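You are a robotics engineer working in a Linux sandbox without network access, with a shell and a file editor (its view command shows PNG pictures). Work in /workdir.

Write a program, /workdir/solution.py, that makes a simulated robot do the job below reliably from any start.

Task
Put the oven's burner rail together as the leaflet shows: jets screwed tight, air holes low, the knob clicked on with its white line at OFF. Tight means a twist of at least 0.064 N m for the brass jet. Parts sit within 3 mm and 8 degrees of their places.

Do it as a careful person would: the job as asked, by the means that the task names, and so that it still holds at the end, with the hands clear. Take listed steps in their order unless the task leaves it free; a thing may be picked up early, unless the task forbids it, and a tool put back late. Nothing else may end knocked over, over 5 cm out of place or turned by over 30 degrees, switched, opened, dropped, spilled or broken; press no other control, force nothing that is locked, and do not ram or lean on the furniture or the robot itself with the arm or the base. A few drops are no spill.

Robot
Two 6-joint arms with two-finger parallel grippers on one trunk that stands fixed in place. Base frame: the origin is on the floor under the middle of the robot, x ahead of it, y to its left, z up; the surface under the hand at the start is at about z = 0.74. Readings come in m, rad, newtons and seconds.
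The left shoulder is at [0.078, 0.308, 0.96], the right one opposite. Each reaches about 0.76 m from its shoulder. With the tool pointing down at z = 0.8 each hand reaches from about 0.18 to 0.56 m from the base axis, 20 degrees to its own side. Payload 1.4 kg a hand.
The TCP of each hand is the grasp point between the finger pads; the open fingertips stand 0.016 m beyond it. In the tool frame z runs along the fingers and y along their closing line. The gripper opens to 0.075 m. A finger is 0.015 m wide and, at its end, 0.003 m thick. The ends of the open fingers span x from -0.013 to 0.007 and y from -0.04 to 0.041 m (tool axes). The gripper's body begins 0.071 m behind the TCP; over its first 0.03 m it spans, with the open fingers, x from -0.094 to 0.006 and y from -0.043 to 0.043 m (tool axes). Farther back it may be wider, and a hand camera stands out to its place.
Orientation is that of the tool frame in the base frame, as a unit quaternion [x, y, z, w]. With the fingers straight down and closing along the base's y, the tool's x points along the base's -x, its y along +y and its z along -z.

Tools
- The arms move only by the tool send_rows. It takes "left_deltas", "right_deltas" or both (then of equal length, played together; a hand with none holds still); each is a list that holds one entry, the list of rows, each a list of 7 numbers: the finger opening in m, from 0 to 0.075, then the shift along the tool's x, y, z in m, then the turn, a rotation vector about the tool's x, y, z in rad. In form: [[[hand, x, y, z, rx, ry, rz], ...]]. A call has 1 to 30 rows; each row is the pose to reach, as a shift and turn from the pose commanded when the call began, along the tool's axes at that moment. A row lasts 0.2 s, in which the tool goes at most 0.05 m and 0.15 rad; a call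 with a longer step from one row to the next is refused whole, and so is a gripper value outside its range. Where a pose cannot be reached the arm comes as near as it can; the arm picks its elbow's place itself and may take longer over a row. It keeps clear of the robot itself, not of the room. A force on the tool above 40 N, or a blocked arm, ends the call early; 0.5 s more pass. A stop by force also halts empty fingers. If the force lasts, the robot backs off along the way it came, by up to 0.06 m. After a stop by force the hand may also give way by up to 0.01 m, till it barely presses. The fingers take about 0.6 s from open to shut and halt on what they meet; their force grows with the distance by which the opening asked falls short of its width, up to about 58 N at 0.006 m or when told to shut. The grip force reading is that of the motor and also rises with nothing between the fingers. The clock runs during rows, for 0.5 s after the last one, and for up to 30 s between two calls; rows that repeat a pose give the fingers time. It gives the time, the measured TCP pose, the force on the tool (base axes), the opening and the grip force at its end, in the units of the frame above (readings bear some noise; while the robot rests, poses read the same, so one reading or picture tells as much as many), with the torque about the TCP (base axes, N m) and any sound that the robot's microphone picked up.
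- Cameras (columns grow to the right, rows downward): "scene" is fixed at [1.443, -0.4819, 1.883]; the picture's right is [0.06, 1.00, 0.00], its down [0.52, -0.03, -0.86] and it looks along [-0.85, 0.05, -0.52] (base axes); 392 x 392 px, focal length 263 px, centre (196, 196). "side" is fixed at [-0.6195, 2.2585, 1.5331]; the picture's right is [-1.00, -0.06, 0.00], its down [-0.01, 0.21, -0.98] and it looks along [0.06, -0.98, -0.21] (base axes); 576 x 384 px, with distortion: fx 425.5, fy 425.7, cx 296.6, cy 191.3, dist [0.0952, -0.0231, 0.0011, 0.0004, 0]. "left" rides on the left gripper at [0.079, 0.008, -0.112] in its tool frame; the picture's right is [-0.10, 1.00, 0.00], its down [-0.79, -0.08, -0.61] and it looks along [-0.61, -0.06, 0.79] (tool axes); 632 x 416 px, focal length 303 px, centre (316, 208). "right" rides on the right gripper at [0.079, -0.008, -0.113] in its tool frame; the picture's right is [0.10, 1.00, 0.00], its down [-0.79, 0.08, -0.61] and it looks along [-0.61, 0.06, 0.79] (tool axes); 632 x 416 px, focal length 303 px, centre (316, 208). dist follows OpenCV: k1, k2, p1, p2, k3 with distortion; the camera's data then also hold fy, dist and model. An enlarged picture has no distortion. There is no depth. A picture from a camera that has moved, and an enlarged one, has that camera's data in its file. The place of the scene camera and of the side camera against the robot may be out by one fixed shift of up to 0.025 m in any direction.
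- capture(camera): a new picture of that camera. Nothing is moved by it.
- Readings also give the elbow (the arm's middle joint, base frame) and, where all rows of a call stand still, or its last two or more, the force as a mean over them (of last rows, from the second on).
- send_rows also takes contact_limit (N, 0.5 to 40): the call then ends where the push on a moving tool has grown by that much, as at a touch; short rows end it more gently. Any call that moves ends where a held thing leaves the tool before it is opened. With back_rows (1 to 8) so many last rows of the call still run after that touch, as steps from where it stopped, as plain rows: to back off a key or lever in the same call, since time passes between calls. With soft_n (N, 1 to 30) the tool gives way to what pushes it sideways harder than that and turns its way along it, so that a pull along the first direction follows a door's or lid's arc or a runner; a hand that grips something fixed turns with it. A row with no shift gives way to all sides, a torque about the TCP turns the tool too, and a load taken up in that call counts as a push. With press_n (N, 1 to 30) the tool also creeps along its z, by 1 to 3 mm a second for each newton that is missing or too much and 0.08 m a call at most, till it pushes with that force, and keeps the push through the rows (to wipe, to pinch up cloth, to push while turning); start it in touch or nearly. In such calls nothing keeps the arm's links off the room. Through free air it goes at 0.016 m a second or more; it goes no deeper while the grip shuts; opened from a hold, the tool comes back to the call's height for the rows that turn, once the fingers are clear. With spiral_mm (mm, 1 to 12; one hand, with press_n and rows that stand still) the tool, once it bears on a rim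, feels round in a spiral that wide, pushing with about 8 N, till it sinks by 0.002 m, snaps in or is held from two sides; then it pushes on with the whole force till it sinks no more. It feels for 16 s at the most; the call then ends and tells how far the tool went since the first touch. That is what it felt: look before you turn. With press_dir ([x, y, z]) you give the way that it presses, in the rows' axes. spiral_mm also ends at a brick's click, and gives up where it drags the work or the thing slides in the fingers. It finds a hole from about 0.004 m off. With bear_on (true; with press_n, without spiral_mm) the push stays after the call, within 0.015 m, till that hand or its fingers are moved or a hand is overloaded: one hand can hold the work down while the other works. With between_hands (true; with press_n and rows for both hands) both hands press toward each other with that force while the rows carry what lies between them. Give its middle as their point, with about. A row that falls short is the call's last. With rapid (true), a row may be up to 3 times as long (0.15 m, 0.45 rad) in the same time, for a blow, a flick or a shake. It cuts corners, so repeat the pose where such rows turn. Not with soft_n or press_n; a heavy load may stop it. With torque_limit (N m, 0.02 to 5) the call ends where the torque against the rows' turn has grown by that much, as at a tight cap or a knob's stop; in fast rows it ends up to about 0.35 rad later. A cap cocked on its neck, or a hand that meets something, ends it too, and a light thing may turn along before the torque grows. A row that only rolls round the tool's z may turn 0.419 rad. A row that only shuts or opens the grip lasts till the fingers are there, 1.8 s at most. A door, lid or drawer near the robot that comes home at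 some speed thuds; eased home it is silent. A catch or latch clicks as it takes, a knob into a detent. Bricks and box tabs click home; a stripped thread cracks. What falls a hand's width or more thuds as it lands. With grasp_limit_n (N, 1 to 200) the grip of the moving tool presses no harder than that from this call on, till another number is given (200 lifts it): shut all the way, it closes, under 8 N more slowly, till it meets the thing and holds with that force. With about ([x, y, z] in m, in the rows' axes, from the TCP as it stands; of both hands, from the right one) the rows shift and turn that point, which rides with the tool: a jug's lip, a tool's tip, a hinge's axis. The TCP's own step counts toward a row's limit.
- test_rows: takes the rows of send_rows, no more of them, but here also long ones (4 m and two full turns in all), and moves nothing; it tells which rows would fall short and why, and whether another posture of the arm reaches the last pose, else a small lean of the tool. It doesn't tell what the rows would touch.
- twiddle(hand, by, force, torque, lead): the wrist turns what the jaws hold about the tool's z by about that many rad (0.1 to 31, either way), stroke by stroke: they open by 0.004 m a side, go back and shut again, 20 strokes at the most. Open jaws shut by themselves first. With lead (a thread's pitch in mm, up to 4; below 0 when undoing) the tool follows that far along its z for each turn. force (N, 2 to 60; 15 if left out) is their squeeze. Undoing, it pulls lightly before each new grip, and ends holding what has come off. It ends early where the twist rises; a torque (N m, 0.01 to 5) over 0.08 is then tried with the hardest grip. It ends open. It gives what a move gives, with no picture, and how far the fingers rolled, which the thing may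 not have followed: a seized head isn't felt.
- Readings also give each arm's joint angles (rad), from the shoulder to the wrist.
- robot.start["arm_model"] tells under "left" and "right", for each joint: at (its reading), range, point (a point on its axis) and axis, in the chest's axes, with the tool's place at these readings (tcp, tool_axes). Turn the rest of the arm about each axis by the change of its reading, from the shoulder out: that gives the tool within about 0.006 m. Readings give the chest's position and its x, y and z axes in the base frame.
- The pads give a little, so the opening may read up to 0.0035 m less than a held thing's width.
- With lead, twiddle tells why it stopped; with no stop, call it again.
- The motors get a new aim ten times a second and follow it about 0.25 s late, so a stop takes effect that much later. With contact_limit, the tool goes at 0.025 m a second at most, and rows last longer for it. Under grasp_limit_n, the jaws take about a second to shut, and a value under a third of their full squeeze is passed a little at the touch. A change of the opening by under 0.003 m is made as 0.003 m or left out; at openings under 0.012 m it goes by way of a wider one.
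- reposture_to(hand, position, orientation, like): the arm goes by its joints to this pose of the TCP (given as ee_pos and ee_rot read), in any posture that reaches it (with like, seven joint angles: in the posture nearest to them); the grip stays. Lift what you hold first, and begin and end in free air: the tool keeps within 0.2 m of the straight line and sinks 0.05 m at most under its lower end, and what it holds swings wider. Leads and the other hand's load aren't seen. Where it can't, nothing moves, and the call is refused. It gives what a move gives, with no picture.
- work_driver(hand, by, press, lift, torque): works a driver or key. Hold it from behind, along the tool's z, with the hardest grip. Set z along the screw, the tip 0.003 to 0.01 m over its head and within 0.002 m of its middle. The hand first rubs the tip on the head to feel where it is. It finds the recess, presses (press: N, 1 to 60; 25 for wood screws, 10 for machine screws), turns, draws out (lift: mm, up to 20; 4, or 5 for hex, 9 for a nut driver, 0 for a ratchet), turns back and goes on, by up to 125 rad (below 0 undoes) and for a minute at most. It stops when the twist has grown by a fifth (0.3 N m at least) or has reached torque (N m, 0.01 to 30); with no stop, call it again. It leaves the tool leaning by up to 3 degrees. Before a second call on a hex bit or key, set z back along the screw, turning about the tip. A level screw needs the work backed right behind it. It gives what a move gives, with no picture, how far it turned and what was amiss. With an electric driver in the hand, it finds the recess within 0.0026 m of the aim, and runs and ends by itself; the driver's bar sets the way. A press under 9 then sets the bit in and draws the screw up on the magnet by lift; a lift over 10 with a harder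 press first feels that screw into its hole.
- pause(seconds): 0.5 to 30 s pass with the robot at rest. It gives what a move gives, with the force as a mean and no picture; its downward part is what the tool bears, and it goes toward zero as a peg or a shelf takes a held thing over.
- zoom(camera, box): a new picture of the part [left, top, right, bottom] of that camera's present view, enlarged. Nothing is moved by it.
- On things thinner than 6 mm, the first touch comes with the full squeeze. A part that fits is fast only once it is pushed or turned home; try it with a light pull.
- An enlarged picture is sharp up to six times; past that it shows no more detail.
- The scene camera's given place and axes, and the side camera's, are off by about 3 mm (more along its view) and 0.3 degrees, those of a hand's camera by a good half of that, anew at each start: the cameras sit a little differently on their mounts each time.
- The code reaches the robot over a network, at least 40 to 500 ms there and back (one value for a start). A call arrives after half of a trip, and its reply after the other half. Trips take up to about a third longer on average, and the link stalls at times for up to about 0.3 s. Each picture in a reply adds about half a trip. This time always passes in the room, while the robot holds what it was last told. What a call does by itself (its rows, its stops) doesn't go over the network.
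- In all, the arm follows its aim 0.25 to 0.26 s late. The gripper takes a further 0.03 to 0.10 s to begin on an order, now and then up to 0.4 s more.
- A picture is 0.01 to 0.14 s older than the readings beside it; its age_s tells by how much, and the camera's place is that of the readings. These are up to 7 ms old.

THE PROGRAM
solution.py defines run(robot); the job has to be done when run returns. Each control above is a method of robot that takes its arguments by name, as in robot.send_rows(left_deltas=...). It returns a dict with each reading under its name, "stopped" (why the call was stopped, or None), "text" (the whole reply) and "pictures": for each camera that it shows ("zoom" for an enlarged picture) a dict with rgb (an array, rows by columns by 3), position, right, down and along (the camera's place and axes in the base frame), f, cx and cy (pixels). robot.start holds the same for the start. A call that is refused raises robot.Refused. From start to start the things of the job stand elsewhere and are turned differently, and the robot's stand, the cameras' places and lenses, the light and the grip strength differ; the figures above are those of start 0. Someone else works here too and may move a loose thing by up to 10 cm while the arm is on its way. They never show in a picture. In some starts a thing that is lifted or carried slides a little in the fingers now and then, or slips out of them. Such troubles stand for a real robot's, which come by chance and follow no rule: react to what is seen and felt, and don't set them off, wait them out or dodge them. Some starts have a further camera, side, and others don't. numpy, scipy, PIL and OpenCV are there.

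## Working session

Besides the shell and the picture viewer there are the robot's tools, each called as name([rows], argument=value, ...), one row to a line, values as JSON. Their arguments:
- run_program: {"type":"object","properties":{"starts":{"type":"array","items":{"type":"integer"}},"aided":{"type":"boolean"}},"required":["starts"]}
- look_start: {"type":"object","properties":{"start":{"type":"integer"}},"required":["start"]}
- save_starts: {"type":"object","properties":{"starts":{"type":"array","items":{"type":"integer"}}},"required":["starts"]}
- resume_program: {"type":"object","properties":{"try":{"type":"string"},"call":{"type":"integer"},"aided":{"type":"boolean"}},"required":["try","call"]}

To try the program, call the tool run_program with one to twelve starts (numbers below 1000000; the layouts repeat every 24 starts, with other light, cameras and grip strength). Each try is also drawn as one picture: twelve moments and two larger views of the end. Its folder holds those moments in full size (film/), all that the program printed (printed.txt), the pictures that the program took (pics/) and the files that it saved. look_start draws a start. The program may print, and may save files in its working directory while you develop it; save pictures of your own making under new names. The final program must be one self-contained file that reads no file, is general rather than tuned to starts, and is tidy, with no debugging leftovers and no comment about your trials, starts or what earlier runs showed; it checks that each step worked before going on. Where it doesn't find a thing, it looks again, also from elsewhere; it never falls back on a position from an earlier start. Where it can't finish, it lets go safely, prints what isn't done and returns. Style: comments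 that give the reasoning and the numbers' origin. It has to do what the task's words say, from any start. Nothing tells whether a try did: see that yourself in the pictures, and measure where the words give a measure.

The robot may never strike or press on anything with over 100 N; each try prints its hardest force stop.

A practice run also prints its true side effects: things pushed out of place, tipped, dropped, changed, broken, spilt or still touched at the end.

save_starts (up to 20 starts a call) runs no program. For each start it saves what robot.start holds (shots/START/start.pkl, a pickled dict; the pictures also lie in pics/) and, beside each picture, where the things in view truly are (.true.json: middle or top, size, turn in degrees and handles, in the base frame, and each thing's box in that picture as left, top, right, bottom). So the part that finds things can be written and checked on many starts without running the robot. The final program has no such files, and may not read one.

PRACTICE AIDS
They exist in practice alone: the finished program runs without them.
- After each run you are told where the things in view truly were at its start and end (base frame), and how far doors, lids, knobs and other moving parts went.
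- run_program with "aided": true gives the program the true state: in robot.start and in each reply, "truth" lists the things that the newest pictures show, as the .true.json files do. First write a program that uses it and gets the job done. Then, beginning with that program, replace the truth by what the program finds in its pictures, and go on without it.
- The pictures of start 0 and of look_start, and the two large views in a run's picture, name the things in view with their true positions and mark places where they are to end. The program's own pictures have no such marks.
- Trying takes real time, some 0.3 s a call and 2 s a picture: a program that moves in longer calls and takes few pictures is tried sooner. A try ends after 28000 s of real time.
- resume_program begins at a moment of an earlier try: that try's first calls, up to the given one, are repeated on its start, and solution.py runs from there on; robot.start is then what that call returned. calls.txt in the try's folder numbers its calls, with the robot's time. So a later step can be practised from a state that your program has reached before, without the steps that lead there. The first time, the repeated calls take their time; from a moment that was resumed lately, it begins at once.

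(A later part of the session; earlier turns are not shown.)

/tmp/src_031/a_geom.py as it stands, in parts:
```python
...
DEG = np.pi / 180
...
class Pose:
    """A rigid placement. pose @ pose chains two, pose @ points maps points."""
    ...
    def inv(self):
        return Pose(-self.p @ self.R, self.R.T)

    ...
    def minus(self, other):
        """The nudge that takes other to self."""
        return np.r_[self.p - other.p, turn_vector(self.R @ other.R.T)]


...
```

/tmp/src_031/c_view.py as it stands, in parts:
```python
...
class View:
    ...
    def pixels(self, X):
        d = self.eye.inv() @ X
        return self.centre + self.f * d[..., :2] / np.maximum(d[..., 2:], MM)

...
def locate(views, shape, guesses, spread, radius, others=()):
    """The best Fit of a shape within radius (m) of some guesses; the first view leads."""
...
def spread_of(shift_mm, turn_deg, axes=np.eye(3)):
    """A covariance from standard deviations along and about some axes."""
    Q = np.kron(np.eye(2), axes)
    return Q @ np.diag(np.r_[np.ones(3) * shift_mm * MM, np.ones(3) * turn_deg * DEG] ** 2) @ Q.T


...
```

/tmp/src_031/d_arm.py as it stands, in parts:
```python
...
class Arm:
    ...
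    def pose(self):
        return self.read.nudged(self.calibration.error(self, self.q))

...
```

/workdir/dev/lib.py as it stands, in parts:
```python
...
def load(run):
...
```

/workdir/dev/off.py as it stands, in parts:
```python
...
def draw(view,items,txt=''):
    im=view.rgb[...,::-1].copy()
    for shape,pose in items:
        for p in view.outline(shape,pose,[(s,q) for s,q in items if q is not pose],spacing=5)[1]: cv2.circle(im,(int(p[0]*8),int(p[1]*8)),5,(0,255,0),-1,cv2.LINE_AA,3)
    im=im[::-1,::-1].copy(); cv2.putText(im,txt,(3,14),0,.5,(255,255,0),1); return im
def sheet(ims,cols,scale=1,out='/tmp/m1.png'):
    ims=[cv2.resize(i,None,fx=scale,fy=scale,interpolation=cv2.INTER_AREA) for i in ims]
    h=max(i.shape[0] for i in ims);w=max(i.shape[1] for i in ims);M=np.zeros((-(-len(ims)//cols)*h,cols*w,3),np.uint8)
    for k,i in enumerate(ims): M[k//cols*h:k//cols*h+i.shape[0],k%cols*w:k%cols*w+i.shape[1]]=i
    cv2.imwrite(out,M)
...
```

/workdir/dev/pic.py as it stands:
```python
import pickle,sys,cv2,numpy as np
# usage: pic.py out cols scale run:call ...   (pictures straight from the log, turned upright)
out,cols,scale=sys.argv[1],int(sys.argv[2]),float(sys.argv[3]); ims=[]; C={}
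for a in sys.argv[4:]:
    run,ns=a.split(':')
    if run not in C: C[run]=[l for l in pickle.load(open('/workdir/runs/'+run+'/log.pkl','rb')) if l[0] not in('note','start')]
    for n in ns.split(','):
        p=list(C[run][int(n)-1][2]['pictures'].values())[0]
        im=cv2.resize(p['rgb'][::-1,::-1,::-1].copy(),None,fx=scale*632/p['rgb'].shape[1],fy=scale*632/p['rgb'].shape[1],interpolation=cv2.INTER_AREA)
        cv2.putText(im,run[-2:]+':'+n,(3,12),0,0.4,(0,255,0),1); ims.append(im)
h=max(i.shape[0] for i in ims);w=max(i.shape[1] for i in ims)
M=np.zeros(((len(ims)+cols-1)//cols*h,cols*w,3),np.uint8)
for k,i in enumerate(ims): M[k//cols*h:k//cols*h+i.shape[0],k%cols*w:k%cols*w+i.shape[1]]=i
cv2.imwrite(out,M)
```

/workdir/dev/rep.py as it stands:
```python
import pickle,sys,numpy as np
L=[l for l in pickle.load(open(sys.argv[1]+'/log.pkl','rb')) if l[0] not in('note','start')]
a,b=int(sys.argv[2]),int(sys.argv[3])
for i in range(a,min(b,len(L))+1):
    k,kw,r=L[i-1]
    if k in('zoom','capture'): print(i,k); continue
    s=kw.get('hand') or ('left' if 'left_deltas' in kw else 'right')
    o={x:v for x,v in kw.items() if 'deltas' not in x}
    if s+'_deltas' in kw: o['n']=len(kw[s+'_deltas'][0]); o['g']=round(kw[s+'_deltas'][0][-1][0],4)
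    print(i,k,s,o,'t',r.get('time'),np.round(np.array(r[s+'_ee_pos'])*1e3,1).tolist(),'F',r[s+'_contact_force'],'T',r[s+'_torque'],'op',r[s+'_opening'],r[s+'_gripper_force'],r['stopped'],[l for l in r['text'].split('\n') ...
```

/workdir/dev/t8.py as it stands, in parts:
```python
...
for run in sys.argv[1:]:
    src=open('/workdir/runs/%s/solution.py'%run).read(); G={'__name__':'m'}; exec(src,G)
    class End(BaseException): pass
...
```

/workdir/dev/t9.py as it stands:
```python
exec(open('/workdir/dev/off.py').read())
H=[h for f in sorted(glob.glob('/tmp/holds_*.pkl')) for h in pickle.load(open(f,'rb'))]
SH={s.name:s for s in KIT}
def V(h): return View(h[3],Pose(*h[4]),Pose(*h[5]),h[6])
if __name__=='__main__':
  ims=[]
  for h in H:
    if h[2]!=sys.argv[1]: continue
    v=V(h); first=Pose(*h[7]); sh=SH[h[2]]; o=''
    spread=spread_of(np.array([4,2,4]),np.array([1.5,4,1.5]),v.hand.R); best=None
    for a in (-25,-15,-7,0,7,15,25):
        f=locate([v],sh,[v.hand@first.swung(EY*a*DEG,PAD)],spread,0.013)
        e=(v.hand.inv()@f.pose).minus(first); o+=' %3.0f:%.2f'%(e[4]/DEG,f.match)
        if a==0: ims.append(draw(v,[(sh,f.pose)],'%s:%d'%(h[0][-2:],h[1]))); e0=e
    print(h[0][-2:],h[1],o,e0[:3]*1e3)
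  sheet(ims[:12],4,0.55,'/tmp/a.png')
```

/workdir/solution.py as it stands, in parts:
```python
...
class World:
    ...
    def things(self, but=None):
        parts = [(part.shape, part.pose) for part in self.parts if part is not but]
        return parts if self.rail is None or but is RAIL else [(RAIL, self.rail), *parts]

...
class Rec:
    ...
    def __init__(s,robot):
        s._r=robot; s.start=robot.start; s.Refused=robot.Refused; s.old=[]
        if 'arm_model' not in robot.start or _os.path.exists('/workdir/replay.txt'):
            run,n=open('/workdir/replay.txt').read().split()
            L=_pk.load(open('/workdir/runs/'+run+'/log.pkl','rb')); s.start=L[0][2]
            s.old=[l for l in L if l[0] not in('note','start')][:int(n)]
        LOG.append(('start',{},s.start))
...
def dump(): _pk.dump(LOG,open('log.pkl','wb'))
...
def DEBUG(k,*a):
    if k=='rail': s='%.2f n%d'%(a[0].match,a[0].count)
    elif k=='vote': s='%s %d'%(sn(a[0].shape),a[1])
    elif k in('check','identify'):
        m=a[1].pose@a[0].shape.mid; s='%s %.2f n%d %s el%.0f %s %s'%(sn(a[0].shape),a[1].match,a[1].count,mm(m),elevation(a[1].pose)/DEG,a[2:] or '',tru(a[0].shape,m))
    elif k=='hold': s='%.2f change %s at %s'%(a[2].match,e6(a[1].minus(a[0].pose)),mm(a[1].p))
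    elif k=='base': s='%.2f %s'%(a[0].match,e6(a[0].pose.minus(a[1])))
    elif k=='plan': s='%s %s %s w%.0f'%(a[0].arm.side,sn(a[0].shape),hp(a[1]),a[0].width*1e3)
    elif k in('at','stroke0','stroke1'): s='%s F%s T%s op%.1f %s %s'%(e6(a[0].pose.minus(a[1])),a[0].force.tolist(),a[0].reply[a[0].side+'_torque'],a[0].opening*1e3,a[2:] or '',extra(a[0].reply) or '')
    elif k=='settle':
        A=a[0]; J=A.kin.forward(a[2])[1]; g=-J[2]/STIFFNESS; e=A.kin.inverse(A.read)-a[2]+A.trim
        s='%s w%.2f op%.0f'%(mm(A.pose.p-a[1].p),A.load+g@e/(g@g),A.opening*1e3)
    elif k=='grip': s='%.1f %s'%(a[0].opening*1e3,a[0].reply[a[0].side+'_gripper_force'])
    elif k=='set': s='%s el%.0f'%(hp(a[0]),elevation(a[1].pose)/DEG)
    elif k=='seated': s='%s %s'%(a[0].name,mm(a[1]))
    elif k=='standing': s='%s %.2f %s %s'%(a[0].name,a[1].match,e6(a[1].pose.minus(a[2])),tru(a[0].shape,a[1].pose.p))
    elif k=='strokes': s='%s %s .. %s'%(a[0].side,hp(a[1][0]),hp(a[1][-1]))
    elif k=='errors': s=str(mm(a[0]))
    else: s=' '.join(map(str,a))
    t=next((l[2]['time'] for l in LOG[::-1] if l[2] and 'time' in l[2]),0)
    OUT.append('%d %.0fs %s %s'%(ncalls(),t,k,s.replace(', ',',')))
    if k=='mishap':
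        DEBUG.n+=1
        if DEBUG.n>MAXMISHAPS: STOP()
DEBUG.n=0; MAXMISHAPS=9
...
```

View /tmp/a.png

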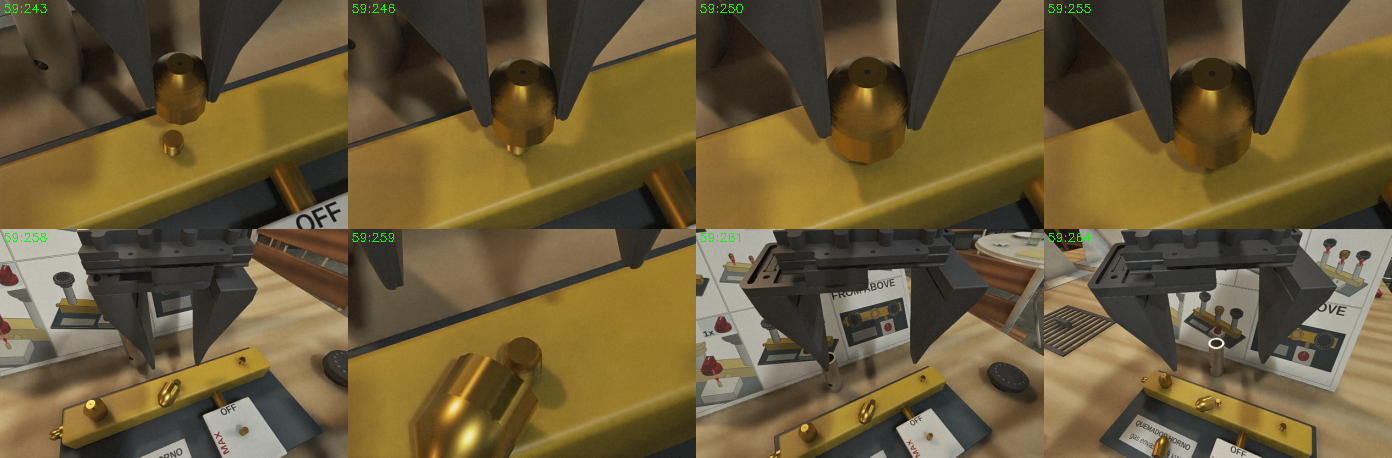

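```bash
cd /workdir; sed -i "s/        p=list(C\[run\]\[int(n)-1\]\[2\]\['pictures'\].values())\[0\]/        n=int(n)\n        while not C[run][n-1][2].get('pictures'): n-=1\n        p=list(C[run][n-1][2]['pictures'].values())[0]; n=str(n)/" dev/pic.py; python3 dev/pic.py /tmp/a.png 4 0.55 031_start55:331,332,544,546 031_start65:60,61,419,422; python3 dev/rep.py runs/031_start65 85 93 | sed -e 's/"left joints allow[^"]*"//' | cut -c1-330
```

```text
85 send_rows left {'grasp_limit_n': 38, 'n': 1, 'g': 0.0} t 180.3 [647.0, 250.7, 807.4] F [-11.9, 3.9, 1.0] T [-0.07, -0.04, 0.0] op 0.0167 35.4 None []
86 send_rows left {'torque_limit': 0.15, 'n': 19, 'g': 0.0} t 188.4 [644.3, 266.8, 805.9] F [-10.9, -1.2, 0.8] T [0.02, 0.11, 0.1] op 0.0167 34.6 None []
87 send_rows left {'n': 1, 'g': 0.036} t 189.9 [644.8, 266.7, 806.3] F [1.5, -0.2, 0.7] T [0.03, 0.03, 0.01] op 0.0357 0.1 None []
88 send_rows left {'n': 19, 'g': 0.036} t 194.5 [648.0, 251.9, 805.5] F [-11.5, 3.2, 0.2] T [-0.06, -0.06, -0.1] op 0.0357 0.1 None []
89 send_rows left {'grasp_limit_n': 38, 'n': 1, 'g': 0.0} t 196.0 [648.1, 251.1, 805.3] F [-12.5, 3.6, 0.1] T [-0.05, -0.1, -0.06] op 0.0171 34.5 None []
90 send_rows left {'torque_limit': 0.15, 'n': 19, 'g': 0.0} t 203.3 [645.0, 266.1, 803.6] F [-13.2, -1.4, 0.1] T [0.04, 0.08, 0.08] op 0.0167 33.5 None []
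91 send_rows left {'n': 1, 'g': 0.036} t 204.5 [645.3, 266.2, 803.8] F [-5.4, -1.0, 1.0] T [0.03, 0.06, 0.08] op 0.0357 0.1 None []
92 send_rows left {'n': 19, 'g': 0.036} t 205.6 [644.4, 265.0, 797.9] F [-2.2, 0.4, 0.4] T [0.06, -0.07, 0.0] op 0.0357 0.1 stopped in row 3 (left hand): the force on the tool passed its limit at 40 N (the readings are from after the stop); the commanded pose is now the measured one [, 'stops so far: 1, the hardest at 40 N', 'st
93 reposture_to left {'hand': 'left', 'position': [0.6444, 0.265, 0.7979], 'like': [-0.051, 1.211, 0.0, 0.723, 0.808, 0.976, -0.906], 'orientation': [0.4410119074822552, 0.8290223839065523, -0.16800453618371627, 0.30000810032806474]} t 206.6 [644.5, 264.6, 797.9] F [2.3, 0.3, -0.2] T [0.01, 0.02, 0.0] op 0.0357 0.1 None ['stops 
```

View /tmp/a.png

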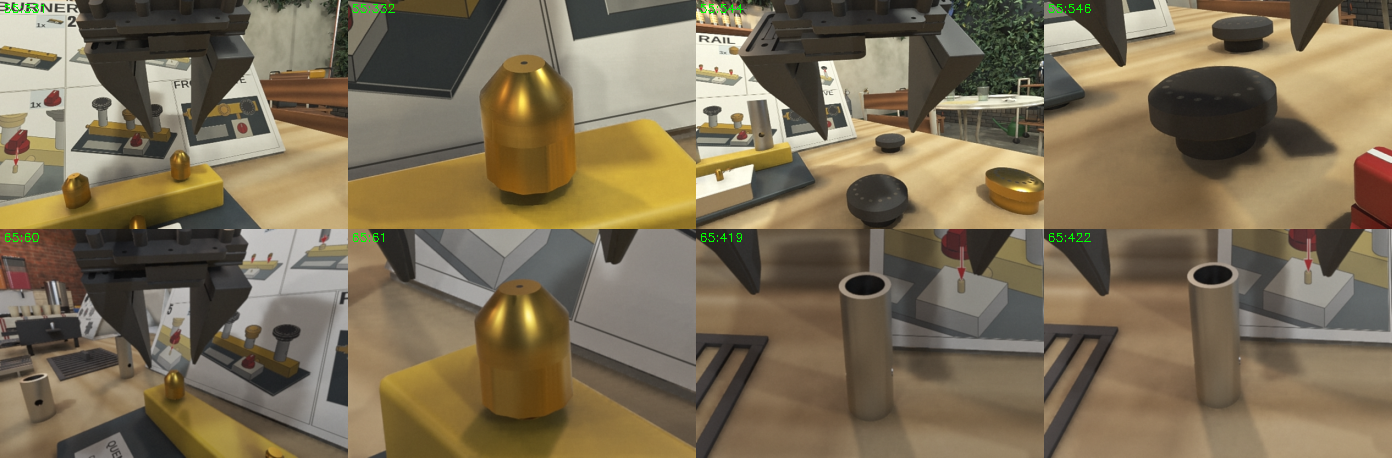

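```bash
cd /workdir; cat /tmp/o1; python3 - <<'E'
exec(open('/workdir/dev/t9.py').read().split("if __name__")[0])
ims=[]
for h in H:
    if h[0]=='031_start59' and h[2]=='brass jet' and h[1]>165:
        v=V(h); sh=SH[h[2]]; first=Pose(*h[7]); o=''
        for s in (1,4,12):
            f=locate([v],sh,[v.hand@first],spread_of(np.array([s,2,s]),np.array([1.5,4,1.5]),v.hand.R),0.013)
            e=(v.hand.inv()@f.pose).minus(first); o+=' | %s p%.0f %.2f'%(e[:3]*1e3,e[4]/DEG,f.match)
            if s==1 and h[1] in(246,250,255,243): 
                im=draw(v,[(sh,f.pose)],str(h[1])); c=v.pixels(f.pose@sh.mid); c=(v.extent-c).astype(int); ims.append(cv2.resize(im[max(c[1]-130,0):c[1]+130,c[0]-130:c[0]+130],None,fx=1.3,fy=1.3))
        print(h[1],first.p*1e3,o)
sheet(ims,4,1,'/tmp/a.png')
E
```

```text
Traceback (most recent call last):
  File "<stdin>", line 12, in <module>
  File "<string>", line 33, in sheet
ValueError: max() iterable argument is empty
```

View /tmp/a.png

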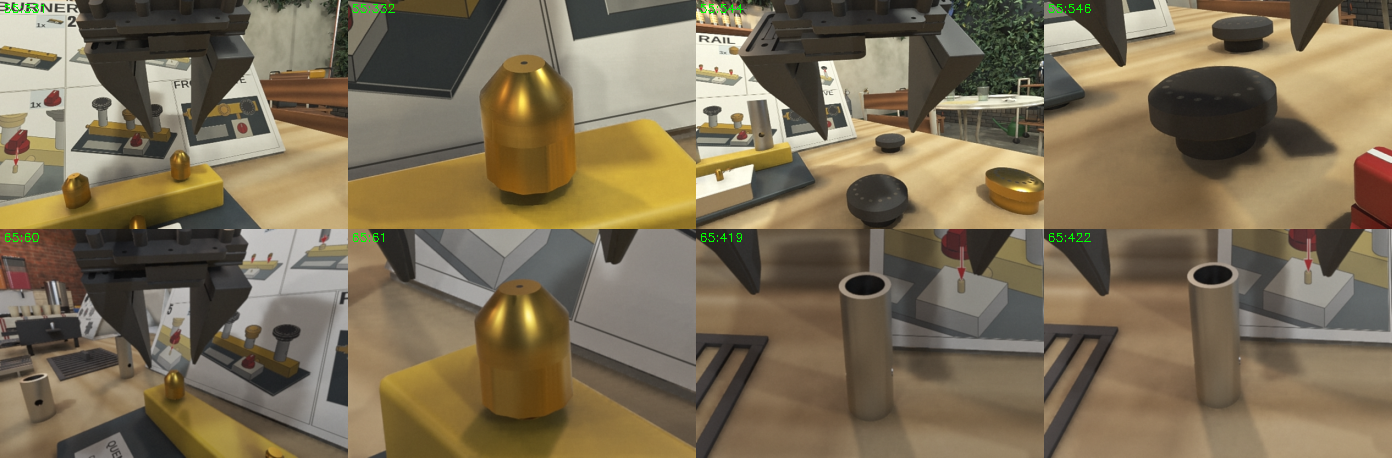

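```bash
cd /workdir; while pgrep -f t8.py >/dev/null; do sleep 3; done; cat /tmp/o1; cat > /tmp/x.py <<'E'
exec(open('/workdir/dev/t9.py').read().split("if __name__")[0])
ims=[]
for h in H:
    if h[0]=='031_start59' and h[2]=='brass jet' and h[1]>165:
        v=V(h); sh=SH[h[2]]; first=Pose(*h[7]); o=''
        for s in (1,4,12):
            f=locate([v],sh,[v.hand@first],spread_of(np.array([s,2,s]),np.array([1.5,4,1.5]),v.hand.R),0.013)
            e=(v.hand.inv()@f.pose).minus(first); o+=' | %s p%.0f %.2f'%(e[:3]*1e3,e[4]/DEG,f.match)
            if s==1 and h[1] in(246,250,255,243): 
                im=draw(v,[(sh,f.pose)],str(h[1])); c=v.pixels(f.pose@sh.mid); c=(v.extent-c).astype(int); ims.append(cv2.resize(im[max(c[1]-130,0):c[1]+130,c[0]-130:c[0]+130],None,fx=1.3,fy=1.3))
        print(h[1],first.p*1e3,o)
sheet(ims,4,1,'/tmp/a.png')
E
python3 /tmp/x.py
```

```text
Stopped: no way was found. Not done: middle jet, last jet, first mixer tube, middle mixer tube, last mixer tube, first burner head, middle burner head, last burner head, knob.
173 [ 0.3 -0.4 20.3]  | [-0.1 -1.   0.2] p0 0.65 | [-0.6 -1.1  1.5] p1 0.67 | [-0.8 -1.1  1.7] p1 0.68
176 [ 0.3 -0.4 20.3]  | [-0.1 -1.   0.2] p0 0.67 | [-0.6 -1.1  1.2] p1 0.67 | [-0.7 -1.1  1.4] p1 0.66
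180 [ 0.3 -0.4 20.3]  | [ 0.1 -1.2  0.2] p1 0.65 | [-0.3 -1.2  0.9] p1 0.65 | [-0.5 -1.2  1.1] p1 0.65
187 [ 0.3 -0.4 20.3]  | [-0.1 -1.   0. ] p-0 0.65 | [-0.5 -1.1  0.8] p0 0.64 | [-0.5 -1.1  0.9] p0 0.64
212 [12.   1.3 10.3]  | [ 0.  -2.5  0. ] p0 0.79 | [ 0.  -2.5  0. ] p0 0.80 | [ 0.  -2.5  0. ] p0 0.80
227 [ 9.1 -0.6 16.6]  | [ 1.9 -0.6  1.4] p1 0.78 | [ 1.9 -0.6  1.5] p1 0.78 | [ 1.8 -0.6  1.5] p1 0.78
243 [ 1.9  0.5 22.4]  | [-0.  -1.5 -0.3] p0 0.61 | [ 0.1 -1.5 -0.6] p0 0.61 | [ 0.2 -1.5 -0.6] p0 0.61
246 [ 1.9  0.5 22.4]  | [-0.1 -1.6 -0.2] p0 0.61 | [-2.  -2.2  3.9] p2 0.58 | [ 0.  -1.6 -0.4] p0 0.61
250 [ 1.9  0.5 22.4]  | [-0.  -1.6 -0.2] p1 0.58 | [-1.4 -2.2  2.7] p3 0.57 | [-2.2 -2.2  4.3] p3 0.59
255 [ 1.9  0.5 22.4]  | [-0.  -1.7 -0.2] p1 0.61 | [-1.6 -2.2  3.1] p2 0.56 | [ 0.  -1.6 -0.3] p1 0.61
```

View /tmp/a.png

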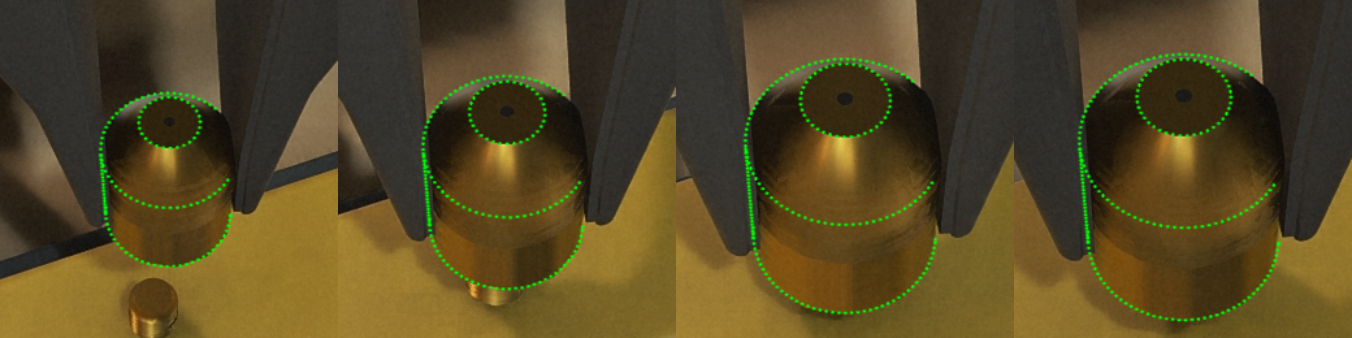

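```bash
cd /workdir; cat > dev/t11.py <<'E'
# replay a run with its own sources, without planning cost where possible; keeps every sight of the rail and every check
import sys,pickle,glob
run,last=sys.argv[1],int(sys.argv[2]); out=[]
src=open('/workdir/runs/%s/solution.py'%run).read(); G={'__name__':'m'}; exec(src,G)
class End(BaseException): pass
class Play:
    class Refused(Exception): pass
    def __init__(s):
        L=pickle.load(open('/workdir/runs/'+run+'/log.pkl','rb')); s.start=L[0][2]; s.old=[l for l in L if l[0] not in('note','start')][:last]; G['LOG'].append(L[0])
    def __getattr__(s,n):
        def g(**kw):
            if not s.old: raise End()
            l=s.old.pop(0); assert l[0]==n; G['LOG'].append(l); return l[2]
        return g
T=lambda p:(p.p,p.R)
V=lambda view:(dict(rgb=view.rgb,f=view.f,cx=view.centre[0]+.5,cy=view.centre[1]+.5),T(view.eye),T(view.hand),view.opening)
S=G['Scout']; old=S.sight_rail; oc=S.check
def sr(self,arm,views,held=()):
    if len(views)==2: out.append(('rail',run,G['ncalls'](),[V(v) for v in views],T(self.world.rail),[(s.name,T(p)) for s,p in [*self.world.things(G['RAIL']),*held]]))
    return old(self,arm,views,held)
S.sight_rail=sr
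ol=G['locate']
def loc(views,shape,guesses,spread,radius,others=()):
    f=ol(views,shape,guesses,spread,radius,others)
    if 'head' in shape.name and spread is G['RESTING']: out.append(('head',run,G['ncalls'](),[V(v) for v in views],T(f.pose),shape.name,f.match))
    return f
G['locate']=loc; G['MAXMISHAPS']=99
try: G['main'](Play())
except (End,AssertionError) as e: print(run,repr(e),G['ncalls']())
pickle.dump(out,open('/tmp/sights_%s.pkl'%run,'wb'))
E
export OMP_NUM_THREADS=1; (python3 dev/t11.py 031_start55 548 & python3 dev/t11.py 031_start65 417; wait)
```

```text
031_start65 End() 417
031_start55 End() 548
```

```bash
cd /workdir; ls; ls dev runs | head -100; wc src/*.py; cat src/a_geom.py src/b_shapes.py
```

```text
dev
pics
runs
shots
solution.py
src
start0
dev:
a1.py
a2.py
a3.py
a4.py
ba0.py
ba1.py
base.py
c1.py
c2.py
dbg.py
e1.py
e10.py
e11.py
e12.py
e13.py
e14.py
e15.py
e16.py
e2.py
e3.py
e4.py
e5.py
e6.py
e7.py
e8.py
e9.py
ed.py
j1.py
j2.py
j3.py
k1.py
k2.py
k3.py
kin.py
layouts.py
lib.py
mk.sh
mont.py
off.py
pic.py
rec.py
rep.py
replay.py
s.sh
t1.py
t10.py
t11.py
t2.py
t3.py
t4.py
t5.py
t6.py
t7.py
t8.py
t9.py
v.sh
v1.py
v2.py
v3.py

runs:
002_start1
004_start0
005_start0
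006_start1
007_start11
008_start12
009_start17
009_start21
009_start5
010_start17
010_start21
010_start5
011_start11
012_start11
013_start11
014_start11
015_start11
016_start11
017_start14
018_start14
019_start14
019_start25
019_start29
019_start35
019_start43
020_start50
020_start54
020_start55
020_start56
020_start57
020_start58
020_start59
020_start62
020_start63
020_start64
020_start65
020_start69
021_start55
  199  1086  7614 src/a_geom.py
   74   799  4726 src/b_shapes.py
  274  2102 15092 src/c_view.py
  292  1909 15152 src/d_arm.py
   89   574  4590 src/e_world.py
  248  1775 13533 src/f_planner.py
  179  1228 10129 src/g_scout.py
  385  2234 19718 src/h_job.py
 1740 11707 90554 total
import collections
import contextlib
import functools
import itertools

import cv2
import numpy as np
from scipy import ndimage
from scipy.spatial import Delaunay
from scipy.spatial.transform import Rotation

MM = 0.001
DEG = np.pi / 180
EX, EY, UP = np.eye(3)


# ---------------------------------------------------------------------------- geometry

def turn(vector):
    return Rotation.from_rotvec(vector).as_matrix()


def turn_vector(R):
    return Rotation.from_matrix(R).as_rotvec()


def unit(v):
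    return v / (np.linalg.norm(v, axis=-1, keepdims=True) + 1e-12)


def wrap(angle):
    return (angle + np.pi) % (2 * np.pi) - np.pi


def heading(v):
    return np.arctan2(v[1], v[0])


def level(angle):
    return np.array([np.cos(angle), np.sin(angle), 0.0])


def elevation(pose):
    """Angle of a thing's z axis above the level: 90 degrees when it stands upright."""
    return np.arcsin(np.clip(pose.R[2, 2], -1, 1))


class Pose:
    """A rigid placement. pose @ pose chains two, pose @ points maps points."""

    def __init__(self, p=(0, 0, 0), R=np.eye(3)):
        self.p, self.R = np.array(p, float), R

    def __matmul__(self, other):
        if isinstance(other, Pose):
            return Pose(self @ other.p, self.R @ other.R)
        return np.asarray(other, float) @ self.R.T + self.p

    def inv(self):
        return Pose(-self.p @ self.R, self.R.T)

    def shifted(self, d):
        return Pose(self.p + d, self.R)

    def nudged(self, e):
        """Shifted by e[:3] and turned about its own origin by e[3:], in the outer axes."""
        return Pose(self.p + e[:3], turn(e[3:]) @ self.R)

    def swung(self, vector, about):
        Q = turn(vector)
        return Pose(about + Q @ (self.p - about), Q @ self.R)

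    def minus(self, other):
        """The nudge that takes other to self."""
        return np.r_[self.p - other.p, turn_vector(self.R @ other.R.T)]


def stations(length, step):
    n = max(2, int(length / step))
    return (np.arange(n)[:, None] + 0.5) / n


def line(a, b, step):
    a, b = np.asarray(a, float), np.asarray(b, float)
    points = a + stations(np.linalg.norm(b - a), step) * (b - a)
    return points, np.broadcast_to(unit(b - a), points.shape)


class Block:
    """A box with rounded edges, sizes in mm."""

    def __init__(self, xs, ys, zs, rounding=0.0, drawn="all"):
        lo, hi = np.array([xs, ys, zs], float).T * MM
        self.mid, self.half, self.r, self.drawn = (lo + hi) / 2, (hi - lo) / 2, rounding * MM, drawn

    def gap(self, X):
        d = np.abs(X - self.mid) - self.half + self.r
        return np.linalg.norm(np.maximum(d, 0), axis=-1) + np.minimum(d.max(-1), 0) - self.r

    def skin(self):
        return self.mid + self.half * np.array(list(itertools.product((-1, 1), repeat=3)))

    def edges(self, eye, step):
        """Only edges against the background: a rounded crease has no sharp line."""
        core = self.half - self.r
        for a, b, c in {"all": ((0, 1, 2), (1, 0, 2), (2, 0, 1)), "top": ((0, 1, 2), (1, 0, 2)), "none": ()}[self.drawn]:
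            for sb, sc in ((1, 1), (-1, 1), (1, -1), (-1, -1))[:4 if self.drawn == "all" else 2]:
                p, run = self.mid.copy(), np.eye(3)[a] * core[a]
                p[[b, c]] += sb * core[b], sc * core[c]
                vb, vc = sb * (eye - p)[b], sc * (eye - p)[c]
                if (vb > 0) != (vc > 0) and core[a] > MM:
                    p[[b, c]] += self.r * unit(np.array([sb * abs(vc), sc * abs(vb)]))
                    yield line(p - run, p + run, step)


class Cone:
    """An upright cylinder or cone from (radius, height) to (radius, height), in mm."""

    def __init__(self, foot, top, at=(0, 0)):
        (self.r0, self.z0), (self.r1, self.z1) = np.array([foot, top], float) * MM
        self.at = np.r_[at, 0] * MM
        self.slope = (self.r1 - self.r0) / (self.z1 - self.z0)

    def gap(self, X):
        X = X - self.at
        r, z, height = np.hypot(X[..., 0], X[..., 1]) - self.r0, X[..., 2] - self.z0, self.z1 - self.z0
        side = (r - self.slope * np.clip(z, 0, height)) / np.hypot(1, self.slope)
        nearest = np.clip((z + self.slope * r) / (1 + self.slope ** 2), 0, height)   # on the mantle
        return np.where(side > 0, np.hypot(r - self.slope * nearest, z - nearest), np.maximum(side, np.maximum(-z, z - height)))

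    def skin(self):
        shares = np.linspace(0, 1, 2 + int((self.z1 - self.z0) / (15 * MM)))
        return np.array([self.at + level(a) * (self.r0 + s * (self.r1 - self.r0)) + UP * (self.z0 + s * (self.z1 - self.z0))
                         for s in shares for a in np.arange(0, 360, 22.5) * DEG])

    def edges(self, eye, step):
        e = eye - self.at
        cos = (self.r0 + self.slope * (e[2] - self.z0)) / (np.hypot(e[0], e[1]) + 1e-9)
        for sign in (1, -1) if abs(cos) < 0.95 else ():
            out = level(heading(e) + sign * np.arccos(cos))
            yield line(self.at + out * self.r0 + UP * self.z0, self.at + out * self.r1 + UP * self.z1, step)


class Ring:
    """A level circle that shows as an edge (radius and height in mm)."""

    def __init__(self, r, z, at=(0, 0)):
        self.r, self.mid = r * MM, np.r_[at, z] * MM

    def edges(self, eye, step):
        a = 2 * np.pi * stations(2 * np.pi * self.r, min(step, self.r / 2))
        yield self.mid + self.r * (np.cos(a) * EX + np.sin(a) * EY), np.cos(a) * EY - np.sin(a) * EX


class Patch:
    """A printed level rectangle, in mm."""

    def __init__(self, xs, ys, z):
        self.corners = np.array([(xs[i], ys[j], z) for i, j in ((0, 0), (1, 0), (1, 1), (0, 1))]) * MM

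    def edges(self, eye, step):
        for k in range(4):
            yield line(self.corners[k - 1], self.corners[k], step)


class Shape:
    """A thing as a set of such pieces, within a given radius of its z axis and a height."""

    def __init__(self, name, radius, height, pieces):
        self.name, self.radius, self.height, self.pieces = name, radius * MM, height * MM, pieces
        self.solids = [piece for piece in pieces if hasattr(piece, "gap")]
        self.skin = np.concatenate([solid.skin() for solid in self.solids])
        self.mid = UP * self.height / 2
        self.size = np.hypot(self.radius, self.height / 2)

    def gap(self, X):
        """Distance of points from the surface, negative inside."""
        return np.min([solid.gap(X) for solid in self.solids], axis=0)

    def edges(self, eye, step):
        found = [edge for piece in self.pieces for edge in piece.edges(eye, step)]
        return tuple(np.concatenate(column) for column in zip(*found))


class Loose(Shape):
    """A loose part. holds: (height on its axis, width, direction of the closing line or None
    for any), in mm. rests: (elevation of its axis, turn about it) in which it can lie, the usual
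    first. lean: how far it may lean when let go and still come to stand. Angles in degrees.
    weight: in N. flip: the half turn that only a mark on the part tells, if there is one."""

    def __init__(self, name, radius, height, pieces, holds, rests, lean, weight, flip=None):
        super().__init__(name, radius, height, pieces)
        self.rests, self.lean, self.weight, self.flip = np.array(rests) * DEG, lean * DEG, weight, flip
        self.holds = [(z * MM, width * MM, across) for z, width, across in holds]
        self.round = all(across is None for _, _, across in holds)

    def resting(self, spot, R):
        """The pose of this orientation with the middle over a spot and the lowest point on it."""
        return Pose(np.r_[spot[:2] - (R @ self.mid)[:2], spot[2] - (self.skin @ R[2]).min()], R)


# ---------------------------------------------------------------------------- the things
# Sizes were measured in the hand cameras' pictures, weights by how far they make the arm sag.

TABLE = 0.74

# The rail's frame: x along the bar, y from the valve toward the bar (which is OFF), z = 0 on the table.
STUDS = [np.array([x, 30, 38]) * MM for x in (-85, 0, 85)]   # their feet, on the bar
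SHAFT = np.array([42.6, -36, 29.5]) * MM                     # its foot, on the valve block

RAIL = Shape("burner rail", 150, 47, [
    Block((-135, 135), (-65, 65), (0, 9.7), 1.5, "top"),                 # base plate
    Block((-120.2, 120.2), (12.7, 47.1), (10.3, 38.5), 4.3),             # yellow bar
    Block((14, 71), (-64.6, -7.6), (10, 28.9), 0, "none"),               # valve block ...
    Patch((13.7, 71.3), (-64.9, -7.3), 29.2),                            # ... and its white top
    Patch((-110, -10), (-53.1, -17.1), 10.4),                            # label
    Block((-136, -120), (22, 38), (15, 32), 0, "none"),                  # brass inlet
    Block((38, 47), (-8, 13), (15, 26), 0, "none"),                      # brass pipe to the valve
    Cone((2.9, 29), (2.9, 40), (42.6, -36)), Ring(1.9, 41.8, (42.6, -36)),
    *(piece for x in (-85, 0, 85) for piece in
      (Cone((3.9, 38), (3.9, 46), (x, 30)), Ring(2.9, 47, (x, 30)), Ring(3.9, 38.3, (x, 30))))])
JET = Loose("brass jet", 9, 22, [
    Cone((8.9, 0), (8.95, 16)), Cone((8.95, 16), (3.9, 22)), Ring(8.9, 0), Ring(8.95, 16), Ring(3.9, 22)],
    [(11, 18, None)], [(0, 0), (90, 0), (-90, 0)], 22, 0.3)
LONG_TUBE, SHORT_TUBE = TUBES = [Loose(name + " mixer tube", 12.4, h, [
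    Cone((12.35, 0), (12.35, h)), Ring(12.35, 0), Ring(9.4, 0), Ring(12.35, h), Ring(9.4, h)],
    [(z, 24.7, None) for z in heights], [(90, 0), (0, 0)], 8, h / 80, Pose(UP * h * MM, turn(EX * np.pi)))
    for name, h, heights in (("long", 75, (55, 38, 20)), ("short", 50, (36, 18)))]
AIR_HOLE = 22 * MM   # above a tube's lower end
LARGE_HEAD, SMALL_HEAD = (Loose(name + " burner head", r, 26, [
    Cone((18, 0), (18, 12)), Cone((r, 12), (r, 22)), Cone((r, 22), (r / 2, 26)), Ring(18, 0), Ring(r, 12), Ring(r, 22)],
    [(16, 2 * r, None)], [(90, 0), (-90, 0), (0, 0), (tipped, 0)], 25, weight)
    for name, r, tipped, weight in (("large", 28, 40, 1.5), ("small", 21, 14, 1.0)))
KNOB = Loose("gas knob", 17, 26, [
    Cone((16.9, 0), (16.9, 8)), Ring(16.9, 0), Ring(16.9, 8), Block((-6, 6), (-16, 16), (8, 26), 2, "top"),
    Patch((-1.35, 1.35), (2, 14.8), 26.1)],
    [(18, 12, EX), (18, 32, EY), (8, 34, None)],
    [(90, 0), (-31, 0), (-31, 180), (-3, 90), (-3, -90), (-90, 0)], 25, 0.1, Pose(R=turn(UP * np.pi)))
KIT = {JET: 3, LONG_TUBE: 2, SHORT_TUBE: 1, LARGE_HEAD: 2, SMALL_HEAD: 1, KNOB: 1}

# The hand, in the tool frame.
PAD = np.array([1.2, 0, 11]) * MM                    # where a part's axis should cross the pads
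TIPS = np.array([[7, 0, 16], [-4.5, 0, 16]]) * MM    # the corners of the fingers' ends
CAMERA = np.array([79, 0, -112]) * MM


def finger_gap(X, opening):
    """Distance of points from the fingers and the gripper's body, roughly."""
    x, y, z = X[..., 0], np.abs(X[..., 1]) - opening / 2, X[..., 2]
    back = 16 * MM - z
    finger = np.max([x - 7 * MM, (-x - 4.5 * MM - 0.92 * back) / 1.36, -x - 94 * MM, -y, y - 3 * MM - 0.3 * back, -back], axis=0)
    body = np.max([x - 9 * MM, -x - 94 * MM, np.abs(X[..., 1]) - 60 * MM, z + 58 * MM], axis=0)
    return np.minimum(finger, body)


def behind_hand(X, eye, opening):
    """Which points the hand hides from its own camera."""
    length = np.linalg.norm(X - eye, axis=-1, keepdims=True)
    steps = np.linspace(0.07, 0.16, 31)[:, None, None]
    return (finger_gap(eye + np.minimum(steps, length - MM) * (X - eye) / length, opening) < 0.4 * MM).any(0)


@functools.lru_cache
def hand_skin(opening_mm):
    """Points on the hand, and the room that each needs: the tips are placed by sight, while an
    error of 3 degrees moves a point the more the farther back it is."""
    points = [(x, side * (opening_mm / 2 + y), 16 - back) for back in (0, 5, 12, 20, 30, 40, 52, 64, 76)
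              for x in np.linspace(7, -4.5 - 0.92 * back, 2 + back // 12) for y in (0, 3 + 0.28 * back) for side in (1, -1)]
    points += [(x, y, z) for x in np.linspace(-94, 7, 8) for y in np.linspace(-45, 45, 7) for z in (-66, -85, -105, -130)
               if z == -66 or x in (-94, 7) or abs(y) == 45]
    around = unit(np.array([v for v in itertools.product((-1, 0, 1), repeat=3) if any(v)]))
    points = np.concatenate([np.array(points) * MM, CAMERA + around * (22, 28, 22) * MM, CAMERA - (0.04, 0, 0) + around * 16 * MM])
    return points, 1.5 * MM + 0.05 * np.hypot(points[:, 0], points[:, 2] - 16 * MM)
```

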